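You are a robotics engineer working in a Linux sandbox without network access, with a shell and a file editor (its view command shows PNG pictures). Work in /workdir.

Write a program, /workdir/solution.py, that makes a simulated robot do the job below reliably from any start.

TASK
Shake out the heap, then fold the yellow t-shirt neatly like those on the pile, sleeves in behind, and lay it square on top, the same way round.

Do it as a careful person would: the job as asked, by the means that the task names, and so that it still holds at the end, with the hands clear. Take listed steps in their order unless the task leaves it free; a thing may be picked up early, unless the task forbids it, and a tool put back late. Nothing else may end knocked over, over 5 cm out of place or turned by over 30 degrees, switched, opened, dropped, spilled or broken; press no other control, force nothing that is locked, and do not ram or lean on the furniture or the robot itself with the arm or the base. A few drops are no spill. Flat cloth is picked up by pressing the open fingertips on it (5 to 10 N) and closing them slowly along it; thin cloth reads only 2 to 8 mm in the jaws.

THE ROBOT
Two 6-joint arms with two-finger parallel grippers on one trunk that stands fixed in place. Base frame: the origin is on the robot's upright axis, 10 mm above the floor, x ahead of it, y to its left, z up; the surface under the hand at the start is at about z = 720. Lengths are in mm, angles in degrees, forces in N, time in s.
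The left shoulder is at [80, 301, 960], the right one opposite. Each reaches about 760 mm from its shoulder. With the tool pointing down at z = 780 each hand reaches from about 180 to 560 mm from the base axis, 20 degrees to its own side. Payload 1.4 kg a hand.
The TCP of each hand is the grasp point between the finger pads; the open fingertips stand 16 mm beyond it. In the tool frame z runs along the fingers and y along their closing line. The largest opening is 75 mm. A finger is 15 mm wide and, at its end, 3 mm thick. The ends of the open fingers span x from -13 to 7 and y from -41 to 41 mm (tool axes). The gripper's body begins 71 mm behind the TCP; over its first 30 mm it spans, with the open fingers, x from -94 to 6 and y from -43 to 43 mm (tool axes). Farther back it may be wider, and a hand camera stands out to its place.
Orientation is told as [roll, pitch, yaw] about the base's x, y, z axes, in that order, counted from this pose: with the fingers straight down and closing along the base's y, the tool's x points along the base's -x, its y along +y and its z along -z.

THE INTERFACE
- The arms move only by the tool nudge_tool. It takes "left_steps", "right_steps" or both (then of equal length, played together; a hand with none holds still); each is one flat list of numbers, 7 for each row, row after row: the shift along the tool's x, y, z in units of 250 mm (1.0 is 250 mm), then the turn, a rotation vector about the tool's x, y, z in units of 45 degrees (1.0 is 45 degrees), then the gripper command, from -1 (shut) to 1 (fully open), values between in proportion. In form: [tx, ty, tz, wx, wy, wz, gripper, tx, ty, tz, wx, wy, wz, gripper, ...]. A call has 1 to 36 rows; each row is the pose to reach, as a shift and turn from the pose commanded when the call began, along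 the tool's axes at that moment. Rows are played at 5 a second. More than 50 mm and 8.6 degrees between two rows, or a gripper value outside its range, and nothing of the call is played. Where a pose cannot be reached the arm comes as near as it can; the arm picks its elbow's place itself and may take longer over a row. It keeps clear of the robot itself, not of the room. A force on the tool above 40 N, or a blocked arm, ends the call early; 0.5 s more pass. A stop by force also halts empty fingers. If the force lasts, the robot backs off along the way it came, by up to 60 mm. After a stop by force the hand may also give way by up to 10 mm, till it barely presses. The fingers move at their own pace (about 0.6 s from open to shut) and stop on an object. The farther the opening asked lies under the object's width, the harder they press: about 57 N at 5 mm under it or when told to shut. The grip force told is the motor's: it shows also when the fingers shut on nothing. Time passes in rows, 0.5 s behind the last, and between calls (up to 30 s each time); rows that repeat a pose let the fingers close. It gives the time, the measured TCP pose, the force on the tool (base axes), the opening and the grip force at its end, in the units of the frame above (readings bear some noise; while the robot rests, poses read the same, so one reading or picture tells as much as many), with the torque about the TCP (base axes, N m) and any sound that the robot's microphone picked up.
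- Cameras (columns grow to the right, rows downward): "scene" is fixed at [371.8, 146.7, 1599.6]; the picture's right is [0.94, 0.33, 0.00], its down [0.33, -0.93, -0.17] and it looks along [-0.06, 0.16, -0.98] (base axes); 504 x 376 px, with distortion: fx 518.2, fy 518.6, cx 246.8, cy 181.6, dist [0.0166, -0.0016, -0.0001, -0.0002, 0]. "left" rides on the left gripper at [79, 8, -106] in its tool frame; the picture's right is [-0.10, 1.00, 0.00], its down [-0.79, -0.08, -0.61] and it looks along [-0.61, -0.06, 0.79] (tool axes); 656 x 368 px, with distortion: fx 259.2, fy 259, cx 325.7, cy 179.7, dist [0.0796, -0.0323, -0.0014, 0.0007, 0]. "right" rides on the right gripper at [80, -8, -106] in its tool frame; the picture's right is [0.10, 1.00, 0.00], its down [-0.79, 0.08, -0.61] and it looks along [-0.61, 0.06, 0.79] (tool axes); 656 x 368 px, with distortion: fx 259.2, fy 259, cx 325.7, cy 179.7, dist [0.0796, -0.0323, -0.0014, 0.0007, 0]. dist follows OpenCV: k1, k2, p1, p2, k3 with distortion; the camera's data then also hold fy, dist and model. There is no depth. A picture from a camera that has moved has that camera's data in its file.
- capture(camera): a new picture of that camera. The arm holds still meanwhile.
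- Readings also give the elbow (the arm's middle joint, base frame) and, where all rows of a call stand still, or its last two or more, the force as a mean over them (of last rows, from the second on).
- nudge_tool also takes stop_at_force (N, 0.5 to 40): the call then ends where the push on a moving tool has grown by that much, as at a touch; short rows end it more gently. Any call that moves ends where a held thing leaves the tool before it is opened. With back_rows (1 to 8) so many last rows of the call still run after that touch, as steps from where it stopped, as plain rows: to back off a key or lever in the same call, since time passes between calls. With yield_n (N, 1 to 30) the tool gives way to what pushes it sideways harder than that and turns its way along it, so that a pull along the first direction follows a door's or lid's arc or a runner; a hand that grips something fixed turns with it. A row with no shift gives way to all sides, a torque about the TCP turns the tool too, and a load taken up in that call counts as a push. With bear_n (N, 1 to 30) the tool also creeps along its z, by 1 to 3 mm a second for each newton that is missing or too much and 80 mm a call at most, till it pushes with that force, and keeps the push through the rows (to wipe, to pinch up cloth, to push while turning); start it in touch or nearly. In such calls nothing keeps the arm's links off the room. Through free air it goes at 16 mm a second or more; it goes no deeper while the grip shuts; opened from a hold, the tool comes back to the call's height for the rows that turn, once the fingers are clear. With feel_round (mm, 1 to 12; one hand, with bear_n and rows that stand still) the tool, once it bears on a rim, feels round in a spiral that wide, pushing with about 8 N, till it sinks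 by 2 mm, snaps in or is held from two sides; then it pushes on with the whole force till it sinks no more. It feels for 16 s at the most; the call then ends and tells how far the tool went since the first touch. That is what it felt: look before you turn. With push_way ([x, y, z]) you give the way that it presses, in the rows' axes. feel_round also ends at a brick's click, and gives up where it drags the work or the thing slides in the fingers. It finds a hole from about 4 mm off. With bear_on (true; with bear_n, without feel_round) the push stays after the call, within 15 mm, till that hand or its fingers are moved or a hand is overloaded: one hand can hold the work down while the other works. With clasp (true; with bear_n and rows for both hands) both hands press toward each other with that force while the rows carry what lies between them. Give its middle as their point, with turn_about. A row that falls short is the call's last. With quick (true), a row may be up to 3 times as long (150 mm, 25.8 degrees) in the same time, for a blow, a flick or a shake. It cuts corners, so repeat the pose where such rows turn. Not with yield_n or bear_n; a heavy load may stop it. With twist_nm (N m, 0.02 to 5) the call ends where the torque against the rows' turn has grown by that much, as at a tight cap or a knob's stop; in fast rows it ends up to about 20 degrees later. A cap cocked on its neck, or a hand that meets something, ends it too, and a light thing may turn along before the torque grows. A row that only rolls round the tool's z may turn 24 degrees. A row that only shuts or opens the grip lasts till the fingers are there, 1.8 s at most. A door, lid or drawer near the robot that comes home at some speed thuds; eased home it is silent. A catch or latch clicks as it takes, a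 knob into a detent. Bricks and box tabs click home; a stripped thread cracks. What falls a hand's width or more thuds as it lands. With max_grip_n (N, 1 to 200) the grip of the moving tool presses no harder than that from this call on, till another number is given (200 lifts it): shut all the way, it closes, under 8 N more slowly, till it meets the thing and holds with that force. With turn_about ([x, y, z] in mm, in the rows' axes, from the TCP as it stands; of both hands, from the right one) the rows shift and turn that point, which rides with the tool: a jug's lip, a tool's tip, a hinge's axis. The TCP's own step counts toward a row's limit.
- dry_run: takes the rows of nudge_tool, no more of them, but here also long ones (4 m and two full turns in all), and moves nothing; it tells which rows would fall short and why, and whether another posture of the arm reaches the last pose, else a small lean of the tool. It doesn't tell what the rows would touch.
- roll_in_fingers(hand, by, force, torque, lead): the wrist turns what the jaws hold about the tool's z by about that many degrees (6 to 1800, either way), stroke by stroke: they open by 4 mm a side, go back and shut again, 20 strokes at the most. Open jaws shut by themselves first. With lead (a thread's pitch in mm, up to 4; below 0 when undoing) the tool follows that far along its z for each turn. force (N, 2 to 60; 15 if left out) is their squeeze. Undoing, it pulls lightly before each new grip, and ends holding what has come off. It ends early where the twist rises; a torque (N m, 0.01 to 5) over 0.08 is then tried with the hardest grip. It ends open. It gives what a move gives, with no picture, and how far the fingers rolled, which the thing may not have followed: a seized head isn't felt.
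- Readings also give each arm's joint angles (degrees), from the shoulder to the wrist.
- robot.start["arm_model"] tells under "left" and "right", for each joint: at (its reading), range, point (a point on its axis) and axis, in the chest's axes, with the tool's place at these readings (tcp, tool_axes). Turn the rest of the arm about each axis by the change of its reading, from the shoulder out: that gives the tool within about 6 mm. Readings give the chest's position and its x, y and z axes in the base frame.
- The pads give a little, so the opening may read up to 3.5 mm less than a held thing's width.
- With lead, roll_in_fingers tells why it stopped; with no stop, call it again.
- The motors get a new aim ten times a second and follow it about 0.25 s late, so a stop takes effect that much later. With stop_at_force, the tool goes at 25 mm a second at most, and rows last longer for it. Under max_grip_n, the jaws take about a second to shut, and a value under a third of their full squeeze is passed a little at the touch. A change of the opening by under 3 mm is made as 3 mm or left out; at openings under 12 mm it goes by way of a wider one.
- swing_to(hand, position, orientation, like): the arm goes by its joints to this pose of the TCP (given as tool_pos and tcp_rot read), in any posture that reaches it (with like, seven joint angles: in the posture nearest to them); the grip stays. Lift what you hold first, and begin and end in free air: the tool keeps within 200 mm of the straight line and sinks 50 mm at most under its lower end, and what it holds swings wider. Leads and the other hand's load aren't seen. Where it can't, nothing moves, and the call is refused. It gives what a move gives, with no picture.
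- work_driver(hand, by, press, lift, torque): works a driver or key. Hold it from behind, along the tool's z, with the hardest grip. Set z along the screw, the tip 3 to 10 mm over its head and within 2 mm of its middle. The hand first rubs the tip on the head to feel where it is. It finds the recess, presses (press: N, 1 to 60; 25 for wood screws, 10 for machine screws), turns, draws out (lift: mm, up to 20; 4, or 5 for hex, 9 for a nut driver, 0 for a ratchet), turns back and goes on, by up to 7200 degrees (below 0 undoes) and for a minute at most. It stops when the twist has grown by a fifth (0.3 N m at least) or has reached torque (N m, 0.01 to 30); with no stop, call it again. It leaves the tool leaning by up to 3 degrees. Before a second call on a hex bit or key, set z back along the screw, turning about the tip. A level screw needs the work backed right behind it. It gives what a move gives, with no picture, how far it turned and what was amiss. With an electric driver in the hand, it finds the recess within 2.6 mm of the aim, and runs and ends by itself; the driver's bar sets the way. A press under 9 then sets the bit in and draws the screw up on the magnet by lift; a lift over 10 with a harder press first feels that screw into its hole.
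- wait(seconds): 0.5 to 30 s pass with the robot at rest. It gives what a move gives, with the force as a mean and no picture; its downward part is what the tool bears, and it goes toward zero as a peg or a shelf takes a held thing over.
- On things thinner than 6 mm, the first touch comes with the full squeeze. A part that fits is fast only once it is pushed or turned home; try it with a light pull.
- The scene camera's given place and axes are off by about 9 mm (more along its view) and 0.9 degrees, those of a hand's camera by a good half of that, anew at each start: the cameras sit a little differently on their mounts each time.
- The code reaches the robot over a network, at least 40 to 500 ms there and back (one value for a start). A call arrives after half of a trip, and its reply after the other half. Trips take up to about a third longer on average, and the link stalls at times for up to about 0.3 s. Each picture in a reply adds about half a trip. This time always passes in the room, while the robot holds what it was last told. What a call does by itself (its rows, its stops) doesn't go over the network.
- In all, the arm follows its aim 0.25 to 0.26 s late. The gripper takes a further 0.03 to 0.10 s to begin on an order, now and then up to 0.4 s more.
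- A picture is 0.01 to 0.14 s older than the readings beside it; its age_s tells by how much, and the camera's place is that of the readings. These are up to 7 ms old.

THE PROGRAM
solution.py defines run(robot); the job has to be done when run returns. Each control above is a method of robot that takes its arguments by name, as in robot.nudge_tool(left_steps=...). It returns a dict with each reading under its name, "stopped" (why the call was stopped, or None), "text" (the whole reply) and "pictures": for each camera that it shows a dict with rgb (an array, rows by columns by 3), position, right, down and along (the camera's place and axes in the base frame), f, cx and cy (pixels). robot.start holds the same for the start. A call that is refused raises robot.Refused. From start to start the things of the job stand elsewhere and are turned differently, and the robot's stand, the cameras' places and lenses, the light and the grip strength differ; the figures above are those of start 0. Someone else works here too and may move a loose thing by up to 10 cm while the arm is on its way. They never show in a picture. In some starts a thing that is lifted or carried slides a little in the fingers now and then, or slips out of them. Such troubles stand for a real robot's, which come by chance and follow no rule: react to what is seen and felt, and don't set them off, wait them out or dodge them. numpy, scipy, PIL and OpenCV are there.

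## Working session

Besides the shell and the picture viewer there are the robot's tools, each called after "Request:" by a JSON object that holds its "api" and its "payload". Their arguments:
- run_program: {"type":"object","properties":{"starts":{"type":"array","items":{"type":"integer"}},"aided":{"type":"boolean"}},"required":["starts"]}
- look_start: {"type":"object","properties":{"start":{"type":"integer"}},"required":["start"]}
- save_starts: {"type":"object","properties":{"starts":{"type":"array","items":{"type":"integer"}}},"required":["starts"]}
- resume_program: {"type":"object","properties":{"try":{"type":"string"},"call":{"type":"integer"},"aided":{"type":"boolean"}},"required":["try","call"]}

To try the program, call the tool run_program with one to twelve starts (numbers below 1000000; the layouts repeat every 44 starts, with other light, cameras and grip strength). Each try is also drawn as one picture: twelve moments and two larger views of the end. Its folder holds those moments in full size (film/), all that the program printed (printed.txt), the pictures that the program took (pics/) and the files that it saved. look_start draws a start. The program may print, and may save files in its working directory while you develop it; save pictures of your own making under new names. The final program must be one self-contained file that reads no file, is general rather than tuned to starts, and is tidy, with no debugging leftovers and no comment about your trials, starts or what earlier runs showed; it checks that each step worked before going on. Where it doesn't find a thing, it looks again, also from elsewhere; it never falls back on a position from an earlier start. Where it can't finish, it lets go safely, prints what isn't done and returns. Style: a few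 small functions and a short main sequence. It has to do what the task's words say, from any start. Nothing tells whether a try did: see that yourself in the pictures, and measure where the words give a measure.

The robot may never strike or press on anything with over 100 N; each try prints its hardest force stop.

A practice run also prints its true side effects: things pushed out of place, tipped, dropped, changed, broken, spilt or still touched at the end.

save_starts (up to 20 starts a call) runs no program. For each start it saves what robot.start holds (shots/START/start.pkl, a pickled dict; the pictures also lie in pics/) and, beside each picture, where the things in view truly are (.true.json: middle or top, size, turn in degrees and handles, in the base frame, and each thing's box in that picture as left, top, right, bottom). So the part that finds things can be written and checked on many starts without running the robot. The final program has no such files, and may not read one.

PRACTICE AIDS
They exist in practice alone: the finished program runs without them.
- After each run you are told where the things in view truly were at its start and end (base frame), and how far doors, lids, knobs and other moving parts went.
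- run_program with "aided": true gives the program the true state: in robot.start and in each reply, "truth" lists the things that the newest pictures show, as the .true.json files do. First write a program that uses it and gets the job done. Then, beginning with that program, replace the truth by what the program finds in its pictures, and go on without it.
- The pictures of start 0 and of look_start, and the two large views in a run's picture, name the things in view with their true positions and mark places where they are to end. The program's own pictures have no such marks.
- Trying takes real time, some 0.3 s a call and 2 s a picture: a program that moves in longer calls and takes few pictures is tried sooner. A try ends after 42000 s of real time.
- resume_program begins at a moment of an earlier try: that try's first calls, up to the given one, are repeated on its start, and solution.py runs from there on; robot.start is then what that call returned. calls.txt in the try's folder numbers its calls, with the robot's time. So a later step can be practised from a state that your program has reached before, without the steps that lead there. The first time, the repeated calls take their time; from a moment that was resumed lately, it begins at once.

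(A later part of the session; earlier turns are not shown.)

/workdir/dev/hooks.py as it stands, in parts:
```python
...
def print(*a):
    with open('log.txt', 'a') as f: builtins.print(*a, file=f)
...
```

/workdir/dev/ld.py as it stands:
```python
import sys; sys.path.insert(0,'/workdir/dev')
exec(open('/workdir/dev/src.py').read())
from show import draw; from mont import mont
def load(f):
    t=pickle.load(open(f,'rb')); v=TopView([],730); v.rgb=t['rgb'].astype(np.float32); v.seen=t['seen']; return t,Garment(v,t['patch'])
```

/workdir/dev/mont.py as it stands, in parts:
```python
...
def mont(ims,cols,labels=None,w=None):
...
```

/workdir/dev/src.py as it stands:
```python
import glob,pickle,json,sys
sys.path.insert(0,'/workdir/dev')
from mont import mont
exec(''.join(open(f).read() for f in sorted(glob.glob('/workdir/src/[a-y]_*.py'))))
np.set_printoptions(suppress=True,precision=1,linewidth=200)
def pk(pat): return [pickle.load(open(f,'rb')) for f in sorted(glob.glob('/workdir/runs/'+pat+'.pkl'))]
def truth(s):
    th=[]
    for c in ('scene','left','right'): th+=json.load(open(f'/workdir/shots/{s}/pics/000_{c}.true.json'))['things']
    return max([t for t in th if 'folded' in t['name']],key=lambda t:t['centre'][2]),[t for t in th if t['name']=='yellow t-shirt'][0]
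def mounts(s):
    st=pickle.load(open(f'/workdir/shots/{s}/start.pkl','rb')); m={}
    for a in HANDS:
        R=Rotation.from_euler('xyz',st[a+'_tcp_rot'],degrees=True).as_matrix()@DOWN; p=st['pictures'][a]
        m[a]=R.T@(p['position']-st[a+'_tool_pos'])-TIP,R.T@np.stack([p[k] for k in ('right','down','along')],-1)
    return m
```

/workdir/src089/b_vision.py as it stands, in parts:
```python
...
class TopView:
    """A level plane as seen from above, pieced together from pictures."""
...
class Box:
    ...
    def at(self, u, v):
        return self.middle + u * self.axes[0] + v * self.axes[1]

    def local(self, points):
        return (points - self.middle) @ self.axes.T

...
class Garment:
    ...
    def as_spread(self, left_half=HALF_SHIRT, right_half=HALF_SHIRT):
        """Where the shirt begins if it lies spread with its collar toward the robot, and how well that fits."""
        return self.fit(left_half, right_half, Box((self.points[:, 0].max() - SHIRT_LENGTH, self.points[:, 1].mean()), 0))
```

View /workdir/view/a.png

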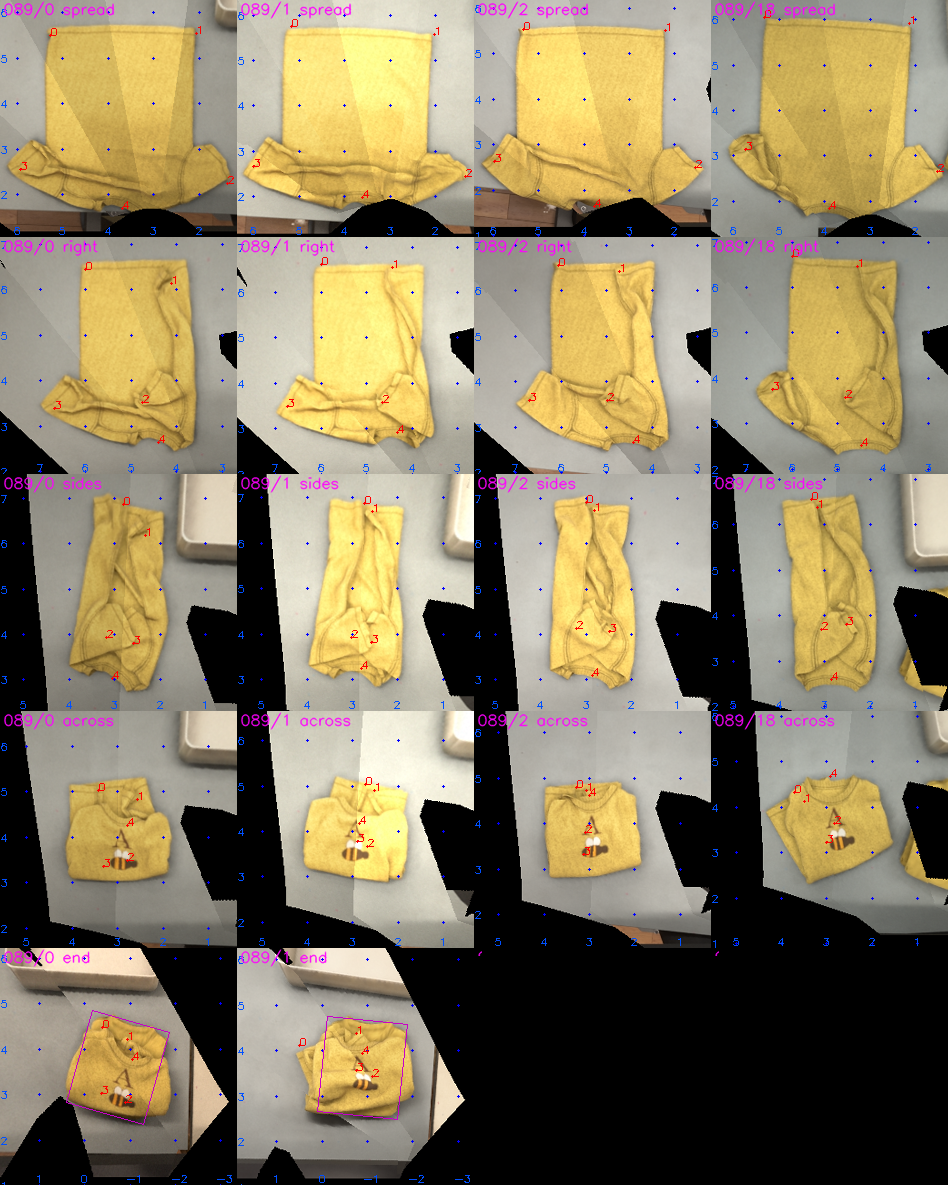

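View /workdir/start0/pics/000_scene.png

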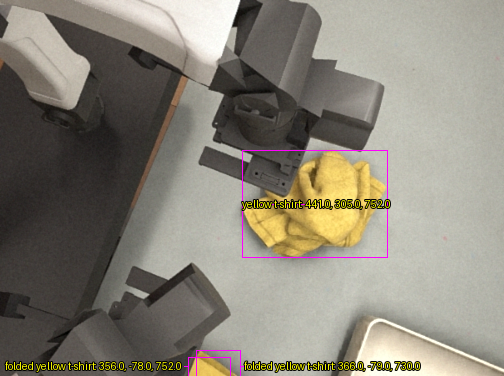

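```bash
cd /workdir && for s in 0 1 2 18 12 6 8; do echo == $s; grep -A7 '^flap right' runs/089_start$s/log.txt | head -8 | cut -c1-150; done; echo; grep -A22 'CHECKPOINT across' runs/089_start2/log.txt | cut -c1-220;  grep -A32 'CHECKPOINT across' runs/089_start18/log.txt | cut -c1-220
```

```text
== 0
flap right 123 88 [372.  269.5]
[109 t=141 w=574] L [369 471  51] l25 e[1 1 1] g20.2 R [371 274  59] l41 e[-1  4  7] g20.4 
[110 t=145 w=639] L [367 468  14] l25 e[-1 -1 -3] g1.4 R [371 271  15] l39 e[-1  1 -4] g2.0 
VAR open A
[111 t=148 w=704] L [191 471  15] l20 e[ 1 -3  1] g1.4 R [190 266  21] l38 e[3 3 4] g2.0 
[112 t=151 w=729] L [279 474 135] l24 e[0 0 0] g24.9 R [278 262 134] l33 e[ 0  0 -1] g25.2 
[113 t=154 w=730] R [ 291 -482  243] l10 e[ 1 -2  1] g75.0 
[114 t=156 w=732] L [468 271 345] l-18 e[ 0  0 -2] g75.0 
== 1
flap right 126 82 [366.3 282.9]
[110 t=144 w=600] L [368 485  49] l25 e[2 2 0] g20.2 R [365 282  54] l40 e[-1  0  3] g19.8 
[111 t=148 w=673] L [364 482  12] l25 e[-2 -1 -4] g2.1 R [366 282  15] l39 e[ 0  0 -3] g0.0 
[112 t=152 w=770] R [359 284  13] l38 e[ 0  1 -5] g2.3 
VAR open A
[113 t=156 w=832] L [211 491  15] l16 e[ 3 -3  1] g1.8 R [197 286  22] l41 e[3 4 5] g2.3 
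[114 t=158 w=867] L [298 493 134] l24 e[ 0 -1 -2] g24.8 R [283 280 126] l35 e[ -1  -2 -10] g25.3 
[115 t=162 w=870] R [ 295 -484  237] l10 e[ 5 -4 -5] g75.0 
== 2
flap right 119 67 [337.9 284.3]
[133 t=206 w=1094] L [335 485  51] l24 e[-2  1  2] g19.8 R [343 284  52] l37 e[5 0 1] g19.8 
[134 t=211 w=1169] L [335 483  14] l25 e[-2 -1 -3] g2.2 R [337 285  17] l37 e[-1  1 -1] g0.0 
[135 t=215 w=1267] R [331 288  15] l37 e[ 1  3 -2] g3.0 
VAR open A
[136 t=218 w=1332] L [195 487  15] l16 e[ 2 -3  1] g2.2 R [197 280  25] l40 e[2 3 7] g3.0 
[137 t=221 w=1388] L [285 490 134] l24 e[ 1  1 -2] g25.2 R [284 274 131] l35 e[-1 -4 -5] g25.0 
[138 t=224 w=1400] R [ 292 -482  238] l10 e[ 2 -2 -3] g74.5 
== 18
flap right 120 85 [372.7 279.8]
[120 t=158 w=1010] L [353 482  50] l24 e[1 1 1] g20.2 R [371 278  44] l41 e[-2 -1 -8] g20.2 
[121 t=162 w=1076] L [349 480  13] l25 e[-3 -1 -3] g0.0 R [372 282  21] l42 e[0 2 2] g0.0 
[122 t=167 w=1178] L [343 480  14] l25 e[-1 -1 -3] g2.5 R [365 281  17] l42 e[ 1  2 -2] g1.8 
VAR open A
[123 t=170 w=1241] L [231 493  15] l17 e[1 1 1] g2.5 R [194 284  22] l43 e[1 3 4] g1.8 
[124 t=173 w=1269] L [321 491 136] l24 e[ 1 -1  0] g25.2 R [283 278 131] l38 e[ 0 -3 -5] g25.0 
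[125 t=176 w=1271] R [ 288 -481  242] l10 e[-2 -1  1] g75.0 
== 12
flap right 128 77 [322.2 237.7]
[132 t=194 w=1266] L [339 436  51] l25 e[-1 -1  1] g19.6 R [325 237  57] l27 e[ 3 -1  7] g20.5 
[133 t=198 w=1356] L [339 436  14] l25 e[ 0 -2 -3] g1.6 R [323 239  16] l27 e[1 1 0] g1.8 
VAR open A
[134 t=202 w=1427] L [201 463  14] l18 e[1 0 0] g1.6 R [161 255  19] l32 e[1 0 2] g1.8 
[135 t=203 w=1458] L [200 462  54] l18 e[-92  -3 -86] g24.6 R [158 254  38] l33 e[-92   0 -99] g24.6  right hand out of reach, approached as far as th
starting afresh: right hand out of reach, approached as far as the arm can
[138 t=207 w=1461] L [199 461  66] l18 e[-1 -1 -8] g31.5 R [158 253  40] l32 e[  0   0 -17] g31.5  right hand out of reach, approached as far as the a
== 6
flap right 123 85 [359.9 277.6]
[110 t=150 w=638] L [349 479  52] l25 e[-1  1  3] g20.2 R [358 280  58] l40 e[-2  2  7] g20.5 
[111 t=154 w=702] L [346 475  12] l25 e[-4 -3 -4] g2.2 R [357 277  15] l37 e[-2  0 -3] g2.0 
VAR open B
[112 t=159 w=788] L [289 498 486] l75 e[-2  1 -3] g2.2 R [292 286 481] l81 e[ 2  1 -9] g2.0 
[113 t=161 w=807] L [289 498 486] l75 e[-1  1 -3] g2.2 R [288 283 491] l81 e[-2 -2  1] g2.0 
[114 t=164 w=868] L [260 499  16] l30 e[ 5 -2  1] g2.2 R [258 295  21] l33 e[3 5 6] g2.0 
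[115 t=168 w=915] L [256 503  72] l15 e[ 1  1 -1] g35.1 R [257 286  69] l32 e[ 2 -3 -7] g35.1 
== 8
flap right 120 103 [368.5 259.2]
[112 t=128 w=701] L [351 461  52] l25 e[0 2 2] g20.5 R [364 259  56] l39 e[-4  0  4] g19.8 
[113 t=132 w=769] L [349 457  13] l25 e[-2 -2 -3] g1.7 R [366 261  16] l38 e[-3  1 -2] g0.0 
[114 t=136 w=855] R [360 262  16] l37 e[ 0  3 -2] g2.1 
VAR open B
[115 t=141 w=949] L [293 495 486] l75 e[ 3 -2 -3] g1.7 R [291 286 479] l80 e[  1   1 -10] g1.9 
[116 t=143 w=969] L [292 495 487] l75 e[ 2 -2 -3] g1.7 R [290 286 480] l80 e[ 0  0 -9] g1.9 
[117 t=146 w=1021] L [255 501  16] l42 e[ 0 -1 -1] g1.7 R [257 290  18] l34 e[2 0 2] g1.9 

CHECKPOINT across 221
VAR bite 26
[222 t=377 w=2129] L [337 364  49] l-0 e[1 2 0] g60.0 
[223 t=382 w=2168] L [335 352  10] l-1 e[-1 -1 -2] g4.0 
[224 t=384 w=2190] L [338 353   8] l0 e[2 1 0] g4.0 
[225 t=387 w=2252] R [334 213  54] l1 e[ 1 -2  3] g60.0 
[226 t=392 w=2362] R [335 220   7] l0 e[ 2 -4 -5] g4.8 
[227 t=393 w=2393] R [334 224   6] l2 e[ 1  0 -2] g4.8 
VAR taut 16
[228 t=400 w=2548] L [401 360  48] l-24 e[0 1 1] g3.8 R [398 216  47] l1 e[0 1 3] g4.8 
[229 t=402 w=2590] L [435 359  29] l-25 e[-3  0  3] g3.8 R [434 219  25] l1 e[-2  4  3] g4.5 
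[230] own [[671, 300, 746], [663, 281, 749], [398, 310, 755], [432, 289, 752], [466, 305, 759]] open 0.36 top 48
[231 t=407 w=2727] L [285 360  32] l-13 e[ 2 -2  0] g3.8 R [285 214  27] l-0 e[ 4 -4 -3] g4.8 
[232] own [[541, 307, 746], [530, 286, 749], [261, 310, 752], [293, 288, 757], [317, 304, 758]] open 0.37 top 49
[233 t=410 w=2810] L [437 359  26] l-25 e[-2  0  1] g3.8 R [433 218  27] l1 e[-2  3  5] g4.5 
[234] own [[543, 307, 746], [534, 286, 748], [381, 311, 757], [343, 299, 739], [464, 305, 758]] open 0.28 top 47
[235 t=416 w=2948] L [284 359  31] l-12 e[ 1 -3  0] g3.8 R [281 216  24] l-1 e[ 0 -1 -6] g4.5 
[236] own [[401, 314, 745], [393, 290, 748], [235, 305, 759], [202, 293, 738], [315, 304, 759]] open 0.29 top 51
[237 t=419 w=3030] L [432 358  18] l-25 e[ 1 -1  2] g3.8 R [428 218  18] l1 e[0 3 6] g4.5 
[238 t=422 w=3082] L [432 417  99] l-18 e[ 1  0 -2] g19.8 R [425 158  95] l0 e[-2  1 -4] g20.2 
[239 t=425 w=3084] R [ 293 -479  245] l10 e[3 1 4] g74.8 
[240 t=428 w=3086] L [467 305 343] l-18 e[-2  1 -4] g74.5 
[242 t=430 w=3088] L [449 181 345] l-18 e[-1  3 -1] g74.5 
CHECKPOINT across 218
VAR bite 26
[219 t=316 w=2051] L [268 348  50] l-0 e[-3 -2  1] g59.8 
[220 t=322 w=2085] L [269 341  11] l-1 e[-3  1 -1] g3.0 
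[221 t=323 w=2103] L [272 341   9] l0 e[1 2 1] g3.0 
[222 t=326 w=2144] R [283 207  47] l0 e[-1 -3 -2] g60.0 
[223 t=331 w=2212] R [285 219   8] l-0 e[ 2 -1 -4] g3.8 
[224 t=332 w=2239] R [285 221   8] l-0 e[2 1 0] g3.5 
VAR taut 16
[225 t=339 w=2397] L [337 354  47] l-23 e[1 0 1] g2.8 R [347 220  49] l2 e[-1  3  5] g3.5 
[226 t=341 w=2447] L [430 355  29] l-29 e[-1  1  3] g2.8 R [440 224  33] l2 e[-4  7 12] g3.5 
[227] own [[633, 323, 744], [617, 314, 749], [396, 304, 764], [407, 294, 751], [472, 290, 760]] open 0.34 top 53
[228 t=345 w=2562] L [292 338  32] l-20 e[ 1 -3 -1] g2.8 R [304 205  28] l0 e[ 1  0 -2] g3.5 
[229] own [[503, 340, 744], [485, 327, 749], [265, 283, 765], [279, 275, 752], [340, 276, 760]] open 0.36 top 53
[230 t=348 w=2632] L [427 353  28] l-29 e[-4 -1  2] g2.8 R [439 222  30] l1 e[-5  5  8] g3.5 
[231] own [[506, 342, 744], [488, 329, 749], [367, 289, 740], [334, 291, 739], [470, 289, 757]] open 0.29 top 61
[232 t=352 w=2740] L [292 339  33] l-20 e[ 1 -2  0] g2.8 R [304 205  26] l-0 e[ 1  0 -4] g3.5 
[233] own [[376, 337, 744], [357, 322, 750], [243, 273, 741], [210, 267, 739], [340, 276, 758]] open 0.29 top 59
[234 t=355 w=2807] L [423 353  19] l-29 e[0 0 3] g2.8 R [433 221  18] l1 e[-2  5  6] g3.5 
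[235 t=358 w=2867] L [415 410  98] l-23 e[-3 -1 -3] g19.8 R [437 160  93] l-1 e[-4  1 -6] g20.5 
[236 t=361 w=2868] R [ 291 -479  238] l10 e[ 1  1 -3] g75.0 
[237 t=364 w=2870] L [471 286 340] l-18 e[ 2 -2 -7] g74.8 
[239 t=366 w=2872] L [446 160 340] l-18 e[ 1 -3 -6] g74.8 
[240] survey across area 43620 print 0.305 ([[432, 371], [413, 349], [365, 283], [323, 300], [468, 293]], 0.31, 45)
BOX across [360. 286.] 25 [195. 225.] (0.31, 45)
[241 t=367 w=2873] L [490 270 327] l-18 e[ 1  1 -2] g74.8 
[243 t=368 w=2874] L [437 285 326] l-18 e[-1  2 -3] g74.8 
[245 t=369 w=2876] L [380 263 328] l-18 e[ 1 -1 -1] g74.8 
[247 t=370 w=2877] L [449 338 323] l-19 e[ 1  0 -6] g74.8 
[249 t=372 w=2878] L [445 221 324] l-18 e[-3 -1 -4] g74.8 
CHECKPOINT lay 250
[251 t=374 w=2881] L [228 639 224] l10 e[-2 -1  2] g74.8 
[252 t=376 w=2882] R [337   3 350] l-18 e[2 1 3] g75.0 
```

```bash
cd /workdir && for s in 089_start0 089_start2 089_start18 089_start9 087_start3 087_start7; do echo == $s; grep -A45 'CHECKPOINT lay' runs/$s/log.txt | grep -v -E 'l-1[789] .*g7[45]|survey|^pile' | head -12 | cut -c1-150; done; grep -h ^TRUE runs/087*/log.txt runs/089*/log.txt | cut -c1-220
```

```text
== 089_start0
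CHECKPOINT lay 233
[234 t=358 w=2460] L [229 641 222] l10 e[-1  1  0] g75.0 
[239 t=365 w=2466] L [401 394  61] l-0 e[-3  1 -1] g75.0 R [405 201  70] l30 e[ 0 -1  4] g74.5 
[240 t=371 w=2584] L [401 374  12] l-1 e[-3 -4  0] g4.8 R [407 223  18] l8 e[2 8 4] g7.6 
[241 t=376 w=2732] L [400 368  11] l-2 e[-3 -2 -1] g4.8 
[242 t=381 w=2894] L [402 361  12] l-1 e[-2 -1  0] g6.2 
[243 t=384 w=2987] L [404 335 139] l-1 e[ 0  1 -5] g5.0 R [405 241 136] l6 e[ 0 -4 -9] g7.6 
VAR over 14
[244 t=389 w=3143] L [375 -35 116] l-1 e[1 2 2] g5.0 R [ 351 -124  115] l1 e[1 0 0] g7.6 
[245] own [[447, -40, 764], [422, -91, 772], [304, -83, 802], [314, -43, 787], [383, -104, 820]] open 0.17 top 159
[246 t=392 w=3225] L [371  -3  57] l-1 e[-1 -6  8] g5.0 R [ 333 -155   54] l2 e[6 2 4] g7.6 
[247 t=395 w=3284] L [387  60 139] l-1 e[-1  0 -5] g39.8 R [ 308 -213  141] l-0 e[-2 -1 -3] g40.3 
== 089_start2
CHECKPOINT lay 253
[254 t=443 w=3098] L [233 639 229] l10 e[ 3 -1  7] g74.5 
[259 t=450 w=3103] L [369 380  61] l-0 e[-2  3 -1] g74.5 R [380 208  61] l26 e[-4 -4 -5] g74.8 
[260 t=456 w=3211] L [370 356  12] l-1 e[-2 -7  1] g7.5 R [386 230  13] l3 e[3 4 1] g8.0 
[261 t=458 w=3273] L [375 336 140] l-0 e[ 0  1 -4] g7.5 R [381 254 137] l-0 e[ 0  0 -8] g8.0 
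VAR over 50
[262 t=465 w=3424] L [ 390 -123  119] l3 e[1 1 4] g7.5 R [ 355 -196  115] l1 e[1 0 0] g7.8 
[263] own [[469, -137, 780], [436, -158, 786], [375, -153, 810], [347, -131, 813], [448, -193, 802]] open 0.19 top 155
[264 t=469 w=3497] L [357 -79  60] l1 e[ -3 -11  10] g7.5 R [ 298 -206   56] l-17 e[6 3 4] g7.8 
[265 t=472 w=3537] L [383 -18 121] l-1 e[ -2  -3 -23] g40.5 R [ 267 -257  116] l-0 e[ -1   4 -28] g39.8  right hand out of reach, approached as far as
Traceback (most recent call last):
  File "solution.py", line 1007, in run
== 089_start18
CHECKPOINT lay 250
[251 t=374 w=2881] L [228 639 224] l10 e[-2 -1  2] g74.8 
[256 t=380 w=2889] L [313 368  61] l0 e[ 1  2 -1] g74.8 R [388 193  44] l24 e[ -4  -2 -22] g75.0 
[257 t=386 w=3017] L [318 348  15] l-1 e[ 0 -6  2] g8.8 R [385 208  11] l15 e[-1  0 -3] g3.5 
[258 t=391 w=3166] R [383 216  13] l16 e[ 0  0 -2] g4.5 
[259 t=397 w=3307] R [381 222  14] l17 e[ 2  0 -1] g3.5 
Traceback (most recent call last):
  File "solution.py", line 1007, in run
    try: main(Spy(robot))
         ~~~~^^^^^^^^^^^^
  File "solution.py", line 1051, in main
    stage(rig, name, pile); shirt = STAGES[name](rig, shirt, pile)
== 089_start9
CHECKPOINT lay 236
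[237 t=384 w=2991] L [225 647 221] l9 e[-5  7 -1] g74.8 
[242 t=391 w=2996] L [422 355  58] l-0 e[-1 -1 -4] g74.8 R [343 175  55] l-0 e[ 0 -4 -7] g74.8 
[243 t=397 w=3106] L [413 340  11] l-1 e[-4 -3 -1] g8.0 R [347 193   9] l-1 e[-1  1 -3] g6.8 
[244 t=399 w=3179] L [411 319 130] l8 e[ 6  1 -7] g8.0 R [359 214 128] l0 e[-1 -4 -8] g6.8 
VAR over 50
[245 t=405 w=3316] L [441 -33 108] l1 e[2 1 2] g8.0 R [ 414 -141  108] l-0 e[1 0 1] g6.5 
[246] own [[544, -6, 743], [463, -160, 790], [439, -103, 798], [408, -2, 823], [457, -41, 836]] open 0.24 top 127
[247 t=407 w=3378] L [404   5  53] l3 e[  5 -10  12] g8.0 R [ 361 -161   46] l1 e[5 4 5] g6.8 
[248 t=410 w=3431] L [409  70 133] l-1 e[-4 -2 -3] g40.2 R [ 338 -221  133] l-1 e[-5  1 -3] g39.5 
[249 t=413 w=3432] L [226 646 220] l11 e[-5  6 -1] g75.0 
[266 t=430 w=3446] R [ 292 -483  235] l10 e[ 2 -3 -7] g75.0 
== 087_start3
== 087_start7
TRUE corners [[-91, -100], [78, -108], [95, 59], [-111, 77]] own [[-2, 62, 14], [-2, -64, 12], [5, -20, 16], [1, -49, 32], [75, -14, 4]] top 51.0 0.25
TRUE corners [[-89, -74], [88, -71], [72, 115], [-113, 87]] own [[18, 78, 16], [26, -49, 1], [3, 54, 5], [27, -8, 17], [69, 8, 2]] top 45.0 0.25
TRUE corners [[-77, -106], [59, -93], [94, 88], [-103, 89]] own [[-2, 74, 13], [10, -49, 26], [40, 22, 4], [51, -40, 33], [54, 9, 2]] top 59.0 0.25
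TRUE corners [[-84, -110], [84, -96], [71, 84], [-127, 58]] own [[11, 50, 11], [16, -71, 3], [3, 6, 14], [24, -52, 19], [81, -12, 2]] top 45.0 0.26
TRUE corners [[-100, -76], [72, -113], [89, 80], [-118, 102]] own [[-20, 64, 11], [18, -63, 16], [26, -7, 5], [23, -25, 18], [77, -36, 1]] top 49.0 0.29
TRUE corners [[-104, 100], [-86, -76], [73, -87], [101, 100]] own [[-23, 84, 27], [31, -88, 6], [23, 49, 14], [35, -24, 23], [100, 3, 1]] top 51.0 0.27
TRUE corners [[-116, 72], [-87, -98], [68, -108], [94, 91]] own [[40, 35, 12], [25, -77, 4], [43, 4, 15], [-3, -33, 19], [93, 6, 2]] top 49.0 0.27
TRUE corners [[-84, -87], [86, -82], [85, 102], [-122, 85]] own [[-18, 67, 18], [19, -75, 1], [54, 10, 9], [27, -28, 19], [101, 3, 2]] top 49.0 0.29
TRUE corners [[-92, 109], [-88, -72], [62, -108], [74, 116]] own [[35, 41, 8], [0, -78, 9], [50, 3, 8], [37, 22, 12], [93, 4, 2]] top 60.0 0.28
TRUE corners [[-88, -69], [50, -65], [95, 108], [-107, 109]] own [[-24, 100, 19], [-27, -47, 16], [1, 28, 1], [-3, 95, -4], [24, 64, 7]] top 60.0 0.25
TRUE corners [[-79, -126], [42, -93], [79, 67], [-96, 93]] own [[79, 60, 3], [67, 1, 16], [-66, -31, 19], [-62, 25, 5], [28, -20, 27]] top 49.0 0.24
TRUE corners [[-104, 121], [-55, -113], [66, -82], [21, 163]] own [[32, 144, -27], [68, 22, 10], [-21, -19, 7], [-12, 15, 6], [27, 4, 20]] top 58.0 0.27
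TRUE corners [[-85, 104], [-109, -79], [50, -63], [86, 92]] own [[59, 104, -19], [-2, -38, 29], [-66, 1, 14], [-64, 104, 20], [18, 37, 35]] top 54.0 0.24
TRUE corners [[-66, -109], [69, -101], [120, 104], [-98, 111]] own [[112, 97, -36], [59, -65, 7], [3, -18, 7], [-65, 102, 8], [0, 85, 23]] top 49.0 0.31grep: runs/087_start3/log.txt: No such file or directory
grep: runs/087_start7/log.txt: No such file or directory
```

```bash
cd /workdir
python3 - <<'E'
exec(open('dev/ld.py').read())
import glob,re
ims=[];lab=[]
for s in (0,1,2,18):
    d=f'runs/089_start{s}'; L=open(d+'/log.txt').read()
    G=[np.array(list(map(float,m.split()))) for m in re.findall(r'flap \w+ \d+ \d+ \[(.*?)\]',L)][:2]
    f=sorted(glob.glob(d+'/*_spread.top'))[-2]; n=int(f.split('/')[-1][:3])
    P=[pickle.load(open(x,'rb')) for x in sorted(glob.glob(d+'/*_spread_left.pkl')) if n-8<=int(x.split('/')[-1][:3])<=n]
    v=TopView(P,P[0]['zt']+10,(270,130),(450,630),0.6); im=v.rgb.astype(np.uint8)[...,::-1].copy()
    for g in G: cv2.circle(im,tuple(int(a) for a in ((g-v.low)/v.cell)[::-1]),3,(0,0,255),-1)
    ims.append(im[::-1,::-1]); lab.append(str(s))
cv2.imwrite('view/a.png',mont(ims,2,lab))
E
```

```text
(no output)
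```

View /workdir/view/a.png

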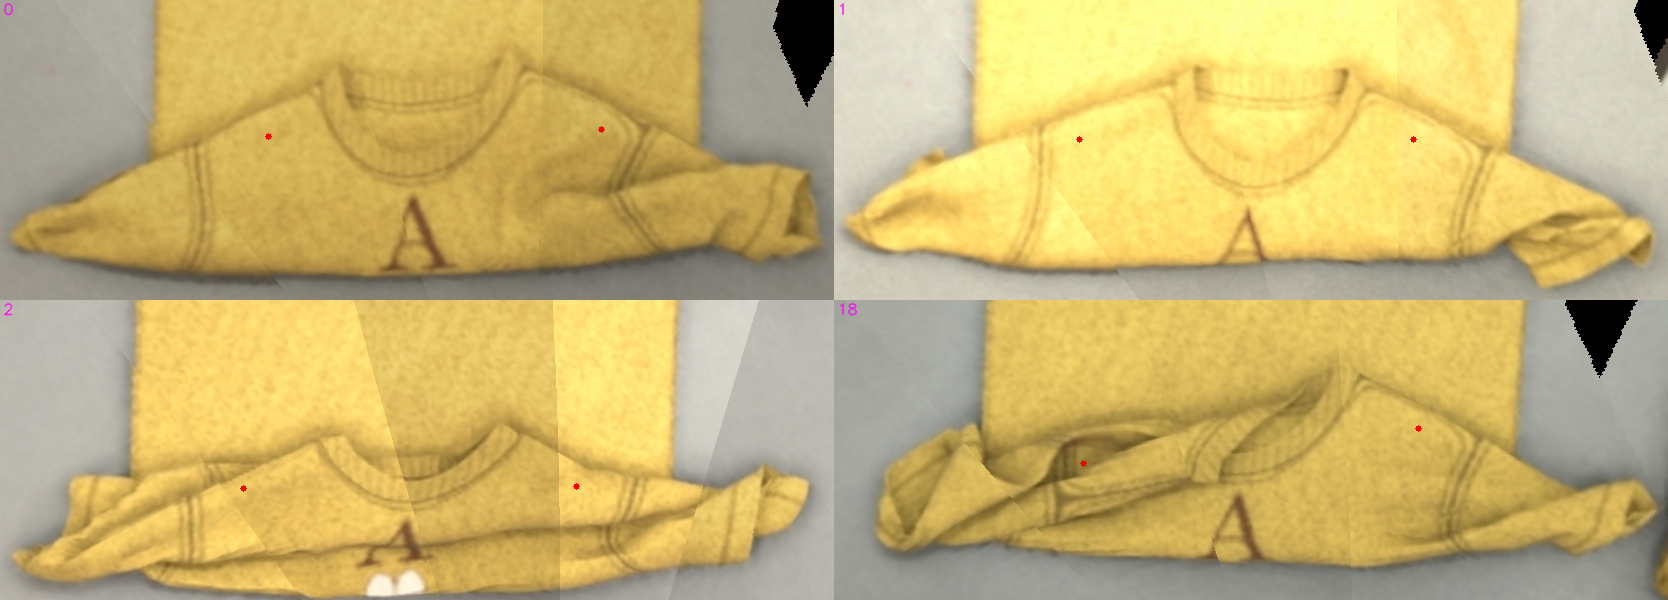

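```bash
cd /workdir && grep -l -E 'left the tool|slipped' runs/0[5-8]*/log.txt | wc -l; ls -d runs/0[5-8]* | wc -l; for f in $(grep -l -E 'left the tool|slipped' runs/0[5-8]*/log.txt); do echo "$f $(awk '/CHECKPOINT/{c=$2} /left the tool|slipped out$/{print c, $0}' $f | cut -c1-170 | head -2)"; done; grep -h '^spread' runs/089_start{0,1,2,18,6,8,9}/log.txt | tr '\n' ';'
```

```text
4
159
runs/058_start18/log.txt spread [135 t=185 w=822] L [415 643 433] l59 e[-5  3 -6] g2.5 R [423 181 433] l69 e[ 3  1 -6] g0.0 stopped in row 12 (right hand): the held thing left the tool; the comma
spread starting afresh: stopped in row 12 (right hand): the held thing left the tool; the commanded pose is now the measured one
runs/059_start18/log.txt spread [106 t=129 w=449] L [437 464  71] l39 e[-3 -6 -6] g3.0 stopped in row 17 (right hand): the held thing left the tool; the commanded pose is now the measured one
spread <run_path>.Failed: stopped in row 17 (right hand): the held thing left the tool; the commanded pose is now the measured one
runs/081_start0/log.txt spread [132 t=183 w=808] L [416 630 425] l57 e[ -4 -10 -14] g3.1 R [417 186 430] l66 e[-3  6 -9] g0.0 stopped in row 5 (right hand): the held thing left the tool; the com
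spread starting afresh: stopped in row 5 (right hand): the held thing left the tool; the commanded pose is now the measured one
runs/082_start9/log.txt sides [187 t=284 w=1520] L [549 499  86] l9 e[-10  93  65] g0.0 stopped in row 8 (left hand): the held thing left the tool; the commanded pose is now the measured one
sides <run_path>.Failed: stopped in row 8 (left hand): the held thing left the tool; the commanded pose is now the measured one
spread [103.3 339.7] -15 0.199;spread [158.1 371.3] 0 0.667;spread [144.8 375.3] 0 0.92;spread [ 86.6 328.7] -16 0.201;spread [161.  392.3] -2 0.674;spread [142.4 382.6] -2 0.898;spread [133.6 378.2] -42 0.19;spread [135.2 394.1] -2 0.628;spread [131.8 389.4] -1 0.91;spread [ 40.3 369.6] -50 0.025;spread [172.1 391.7] -3 0.695;spread [168.9 394.4] -4 0.932;spread [130.2 341.5] -13 0.201;spread [148.3 379. ] 0 0.671;spread [190.1 328.5] 3 0.68;spread [100.5 302.4] -17 0.2;spread [130.3 353. ] 1 0.635;spread [192.  353.6] 5 0.746;spread [266.  620.6] -68 0.179;spread [123.4 362.8] -2 0.648;spread [176.  312.7] 5 0.626;
```

```bash
cd /workdir && python3 - <<'E'
exec(open('dev/ld.py').read())
import glob
for d in ['089_start0','089_start1','089_start2','089_start18']+[x.split('/')[-1] for x in sorted(glob.glob('runs/088*'))]:
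    fs=sorted(glob.glob(f'runs/{d}/*_spread.top')+glob.glob(f'runs/{d}/*_open.top')) or sorted(glob.glob(f'runs/{d}/*.top'))
    t,g=load(fs[-1]); p,o=g.as_spread()
    sh=cv2.morphologyEx(cv2.GaussianBlur(np.log(g.view.rgb[...,1]+10),(0,0),.8),cv2.MORPH_BLACKHAT,np.ones((11,11)))
    lines=np.array([[p.at(u,v) for u in range(60,200,2)] for v in range(-100,101,10)])
    a=ndimage.map_coordinates(sh,np.moveaxis((lines-g.view.low)/2,-1,0),order=1).max(1)
    al,ac=p.local(g.points).T
    print(d,round(o,3),round(g.area),'ridge R/M/L',[round(float(np.median(x)),2) for x in np.split(a,3)],'len',[round(np.ptp(al[abs(ac-v)<6])) for v in (-110,-60,0,60,110)])
E
```

```text
089_start0 0.92 141288 ridge R/M/L [0.1, 0.28, 0.33] len [400, 400, 400, 402, 392]
089_start1 0.898 134268 ridge R/M/L [0.22, 0.28, 0.38] len [376, 376, 382, 390, 378]
089_start2 0.91 136152 ridge R/M/L [0.19, 0.3, 0.37] len [370, 388, 392, 398, 382]
089_start18 0.932 141804 ridge R/M/L [0.06, 0.06, 0.06] len [411, 429, 423, 421, 391]
088_start0 0.861 126820 ridge R/M/L [0.29, 0.33, 0.34] len [356, 362, 368, 368, 358]
088_start1 0.862 125344 ridge R/M/L [0.26, 0.24, 0.39] len [360, 356, 358, 362, 358]
088_start11 0.838 126572 ridge R/M/L [0.29, 0.23, 0.27] len [360, 356, 356, 356, 352]
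088_start15 0.885 130688 ridge R/M/L [0.26, 0.31, 0.28] len [370, 378, 374, 372, 364]
088_start17 0.826 121404 ridge R/M/L [0.28, 0.2, 0.3] len [355, 354, 349, 345, 339]
088_start3 0.846 124676 ridge R/M/L [0.38, 0.34, 0.32] len [353, 355, 361, 357, 354]
088_start4 0.826 124596 ridge R/M/L [0.25, 0.34, 0.32] len [347, 346, 347, 352, 352]
088_start44 0.857 130332 ridge R/M/L [0.28, 0.25, 0.19] len [364, 364, 366, 372, 374]
088_start45 0.831 122660 ridge R/M/L [0.25, 0.4, 0.36] len [350, 350, 348, 352, 346]
088_start5 0.858 127744 ridge R/M/L [0.56, 0.24, 0.42] len [364, 364, 364, 366, 360]
088_start6 0.881 130804 ridge R/M/L [0.28, 0.33, 0.37] len [360, 386, 376, 374, 372]
088_start8 0.843 124164 ridge R/M/L [0.29, 0.22, 0.35] len [356, 354, 356, 354, 356]
```

```bash
cd /workdir && cat dev/fake.py dev/sub.py; ls shots | tr '\n' ' '; python3 - <<'E'
import json,glob
for s in range(20):
    for f in sorted(glob.glob(f'shots/{s}/pics/*.true.json')):
        T=json.load(open(f)); T=T if isinstance(T,list) else T.get('things',T)
        P=[t for t in T if t['name'].startswith('folded')]
        if P: p=max(P,key=lambda t:t['centre'][2]); print(s,[round(x) for x in p['centre'][:2]],round(p['yaw']+90),end='; '); break
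E
```

```text
"""kinematic stand-in: python3 dev/fake.py <<E code using rig E"""
import sys,io,contextlib; sys.path.insert(0,'/workdir/dev')
import colfit as CF
exec(open('/workdir/dev/src.py').read())
BALLS=np.load('/workdir/dev/balls.npy')
class Fake:
    class Refused(Exception): pass
    def __init__(s,n=2):
        s.start=pickle.load(open(f'/workdir/shots/{n}/start.pkl','rb')); s.r=dict(s.start); s.m=mounts(n); s.verbose=1; s.t=0
    def pose(s,a):
        R=Rotation.from_euler('xyz',s.r[a+'_tcp_rot'],degrees=True).as_matrix()@DOWN; return np.array(s.r[a+'_tool_pos']),R
    def swing_to(s,**k): return s.r
    def capture(s,camera):
        p,R=s.pose(camera); o,C=s.m[camera]; C=R@C
        return {'pictures':{camera:dict(s.start['pictures'][camera],position=p+R@(TIP+o),right=C[:,0],down=C[:,1],along=C[:,2])}}
    def nudge_tool(s,quick=False,**k):
        P0={a:s.pose(a) for a in HANDS}; G=[]; low=[]; near=[]; ln={a:[] for a in HANDS}
        for i in range(len(next(iter(k.values())))//7):
            for a in HANDS:
                if a+'_steps' in k:
                    r=np.array(k[a+'_steps'][7*i:7*i+7]); p,R=P0[a]; p=p+R@r[:3]*250; R=R@Rotation.from_rotvec(r[3:6]*45,degrees=True).as_matrix(); q,Q=s.pose(a)
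                    assert length(p-q)<(150 if quick else 50) and np.degrees(Rotation.from_matrix(Q.T@R).magnitude())<(25.8 if quick else 8.6)
                    s.r[a+'_tool_pos']=p; s.r[a+'_tcp_rot']=Rotation.from_matrix(R@DOWN).as_euler('xyz',degrees=True); s.r[a+'_gripper_width']=max(7,(r[6]+1)*37.5)
                    c=p+R@(TIP+LENS); low.append(c[2]-730); near.append(min(c[0],p[0]-23) if abs(p[1])<520 and min(c[2],p[2])<900 else 999); ln[a].append(-Rotation.from_matrix(R@DOWN).as_euler('ZYX',degrees=True)[1])
            P=[s.pose(a) for a in HANDS]
            G.append(CF.gap(BALLS,np.array([[np.vstack([p+R@TIP,R.T,CF.chain(a,p+R@TIP,R)]) for a,(p,R) in zip(HANDS,P)]]))[0])
        s.t+=.2*len(G)+.7
        if s.verbose or min(G)<15 or min(near)<192 or min(low)<35: print(f'rows {len(G)} gap {min(G):.0f}@{np.argmin(G)} camh {min(low):.0f} camx {min(near):.0f}',*[f'{a[0]} {s.pose(a)[0].round()} lean {min(v):.0f}..{max(v):.0f}' for a,v in ln.items() if v])
        return s.r
hands=snap=checkpoint=keep=lambda *a,**k:0
V=lambda n,*o:o[-1]
robot=Fake(); rig=Rig(robot)
def rect(box):
    v=TopView([],730); return Garment(v,box.covers(v.xy))
if __name__=='__main__': exec(sys.stdin.read())
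def sub(f,a,b):
    f='/workdir/'+f; s=open(f).read(); assert s.count(a)==1,(f,a,s.count(a)); open(f,'w').write(s.replace(a,b))
def cut(f,name,new=''):
    """replace or delete a top-level function"""
    import re
    s=open(f).read(); m=re.search(r'^def '+name+r'\(.*?(?=^def |^# ---|\Z)',s,re.S|re.M)
    s=s[:m.start()]+(new.strip('\n')+'\n\n\n' if new else '')+s[m.end():]; open(f,'w').write(s.rstrip()+'\n\n')
0 1 10 11 12 13 14 15 16 17 18 19 2 3 4 5 6 7 8 9 0 [356, -78] -15; 1 [367, -92] -5; 2 [338, -150] -25; 3 [391, -192] 13; 4 [342, -133] 3; 5 [347, -103] 1; 6 [385, -64] -5; 7 [319, -70] -13; 8 [322, -106] 23; 9 [403, -84] -13; 10 [380, -83] 31; 11 [312, -91] -4; 12 [362, 49] -26; 13 [386, 31] -14; 14 [344, -106] 3; 15 [303, -72] -17; 16 [425, -104] 16; 17 [351, -211] 11; 18 [350, 23] -19; 19 [382, -12] 16; 
```

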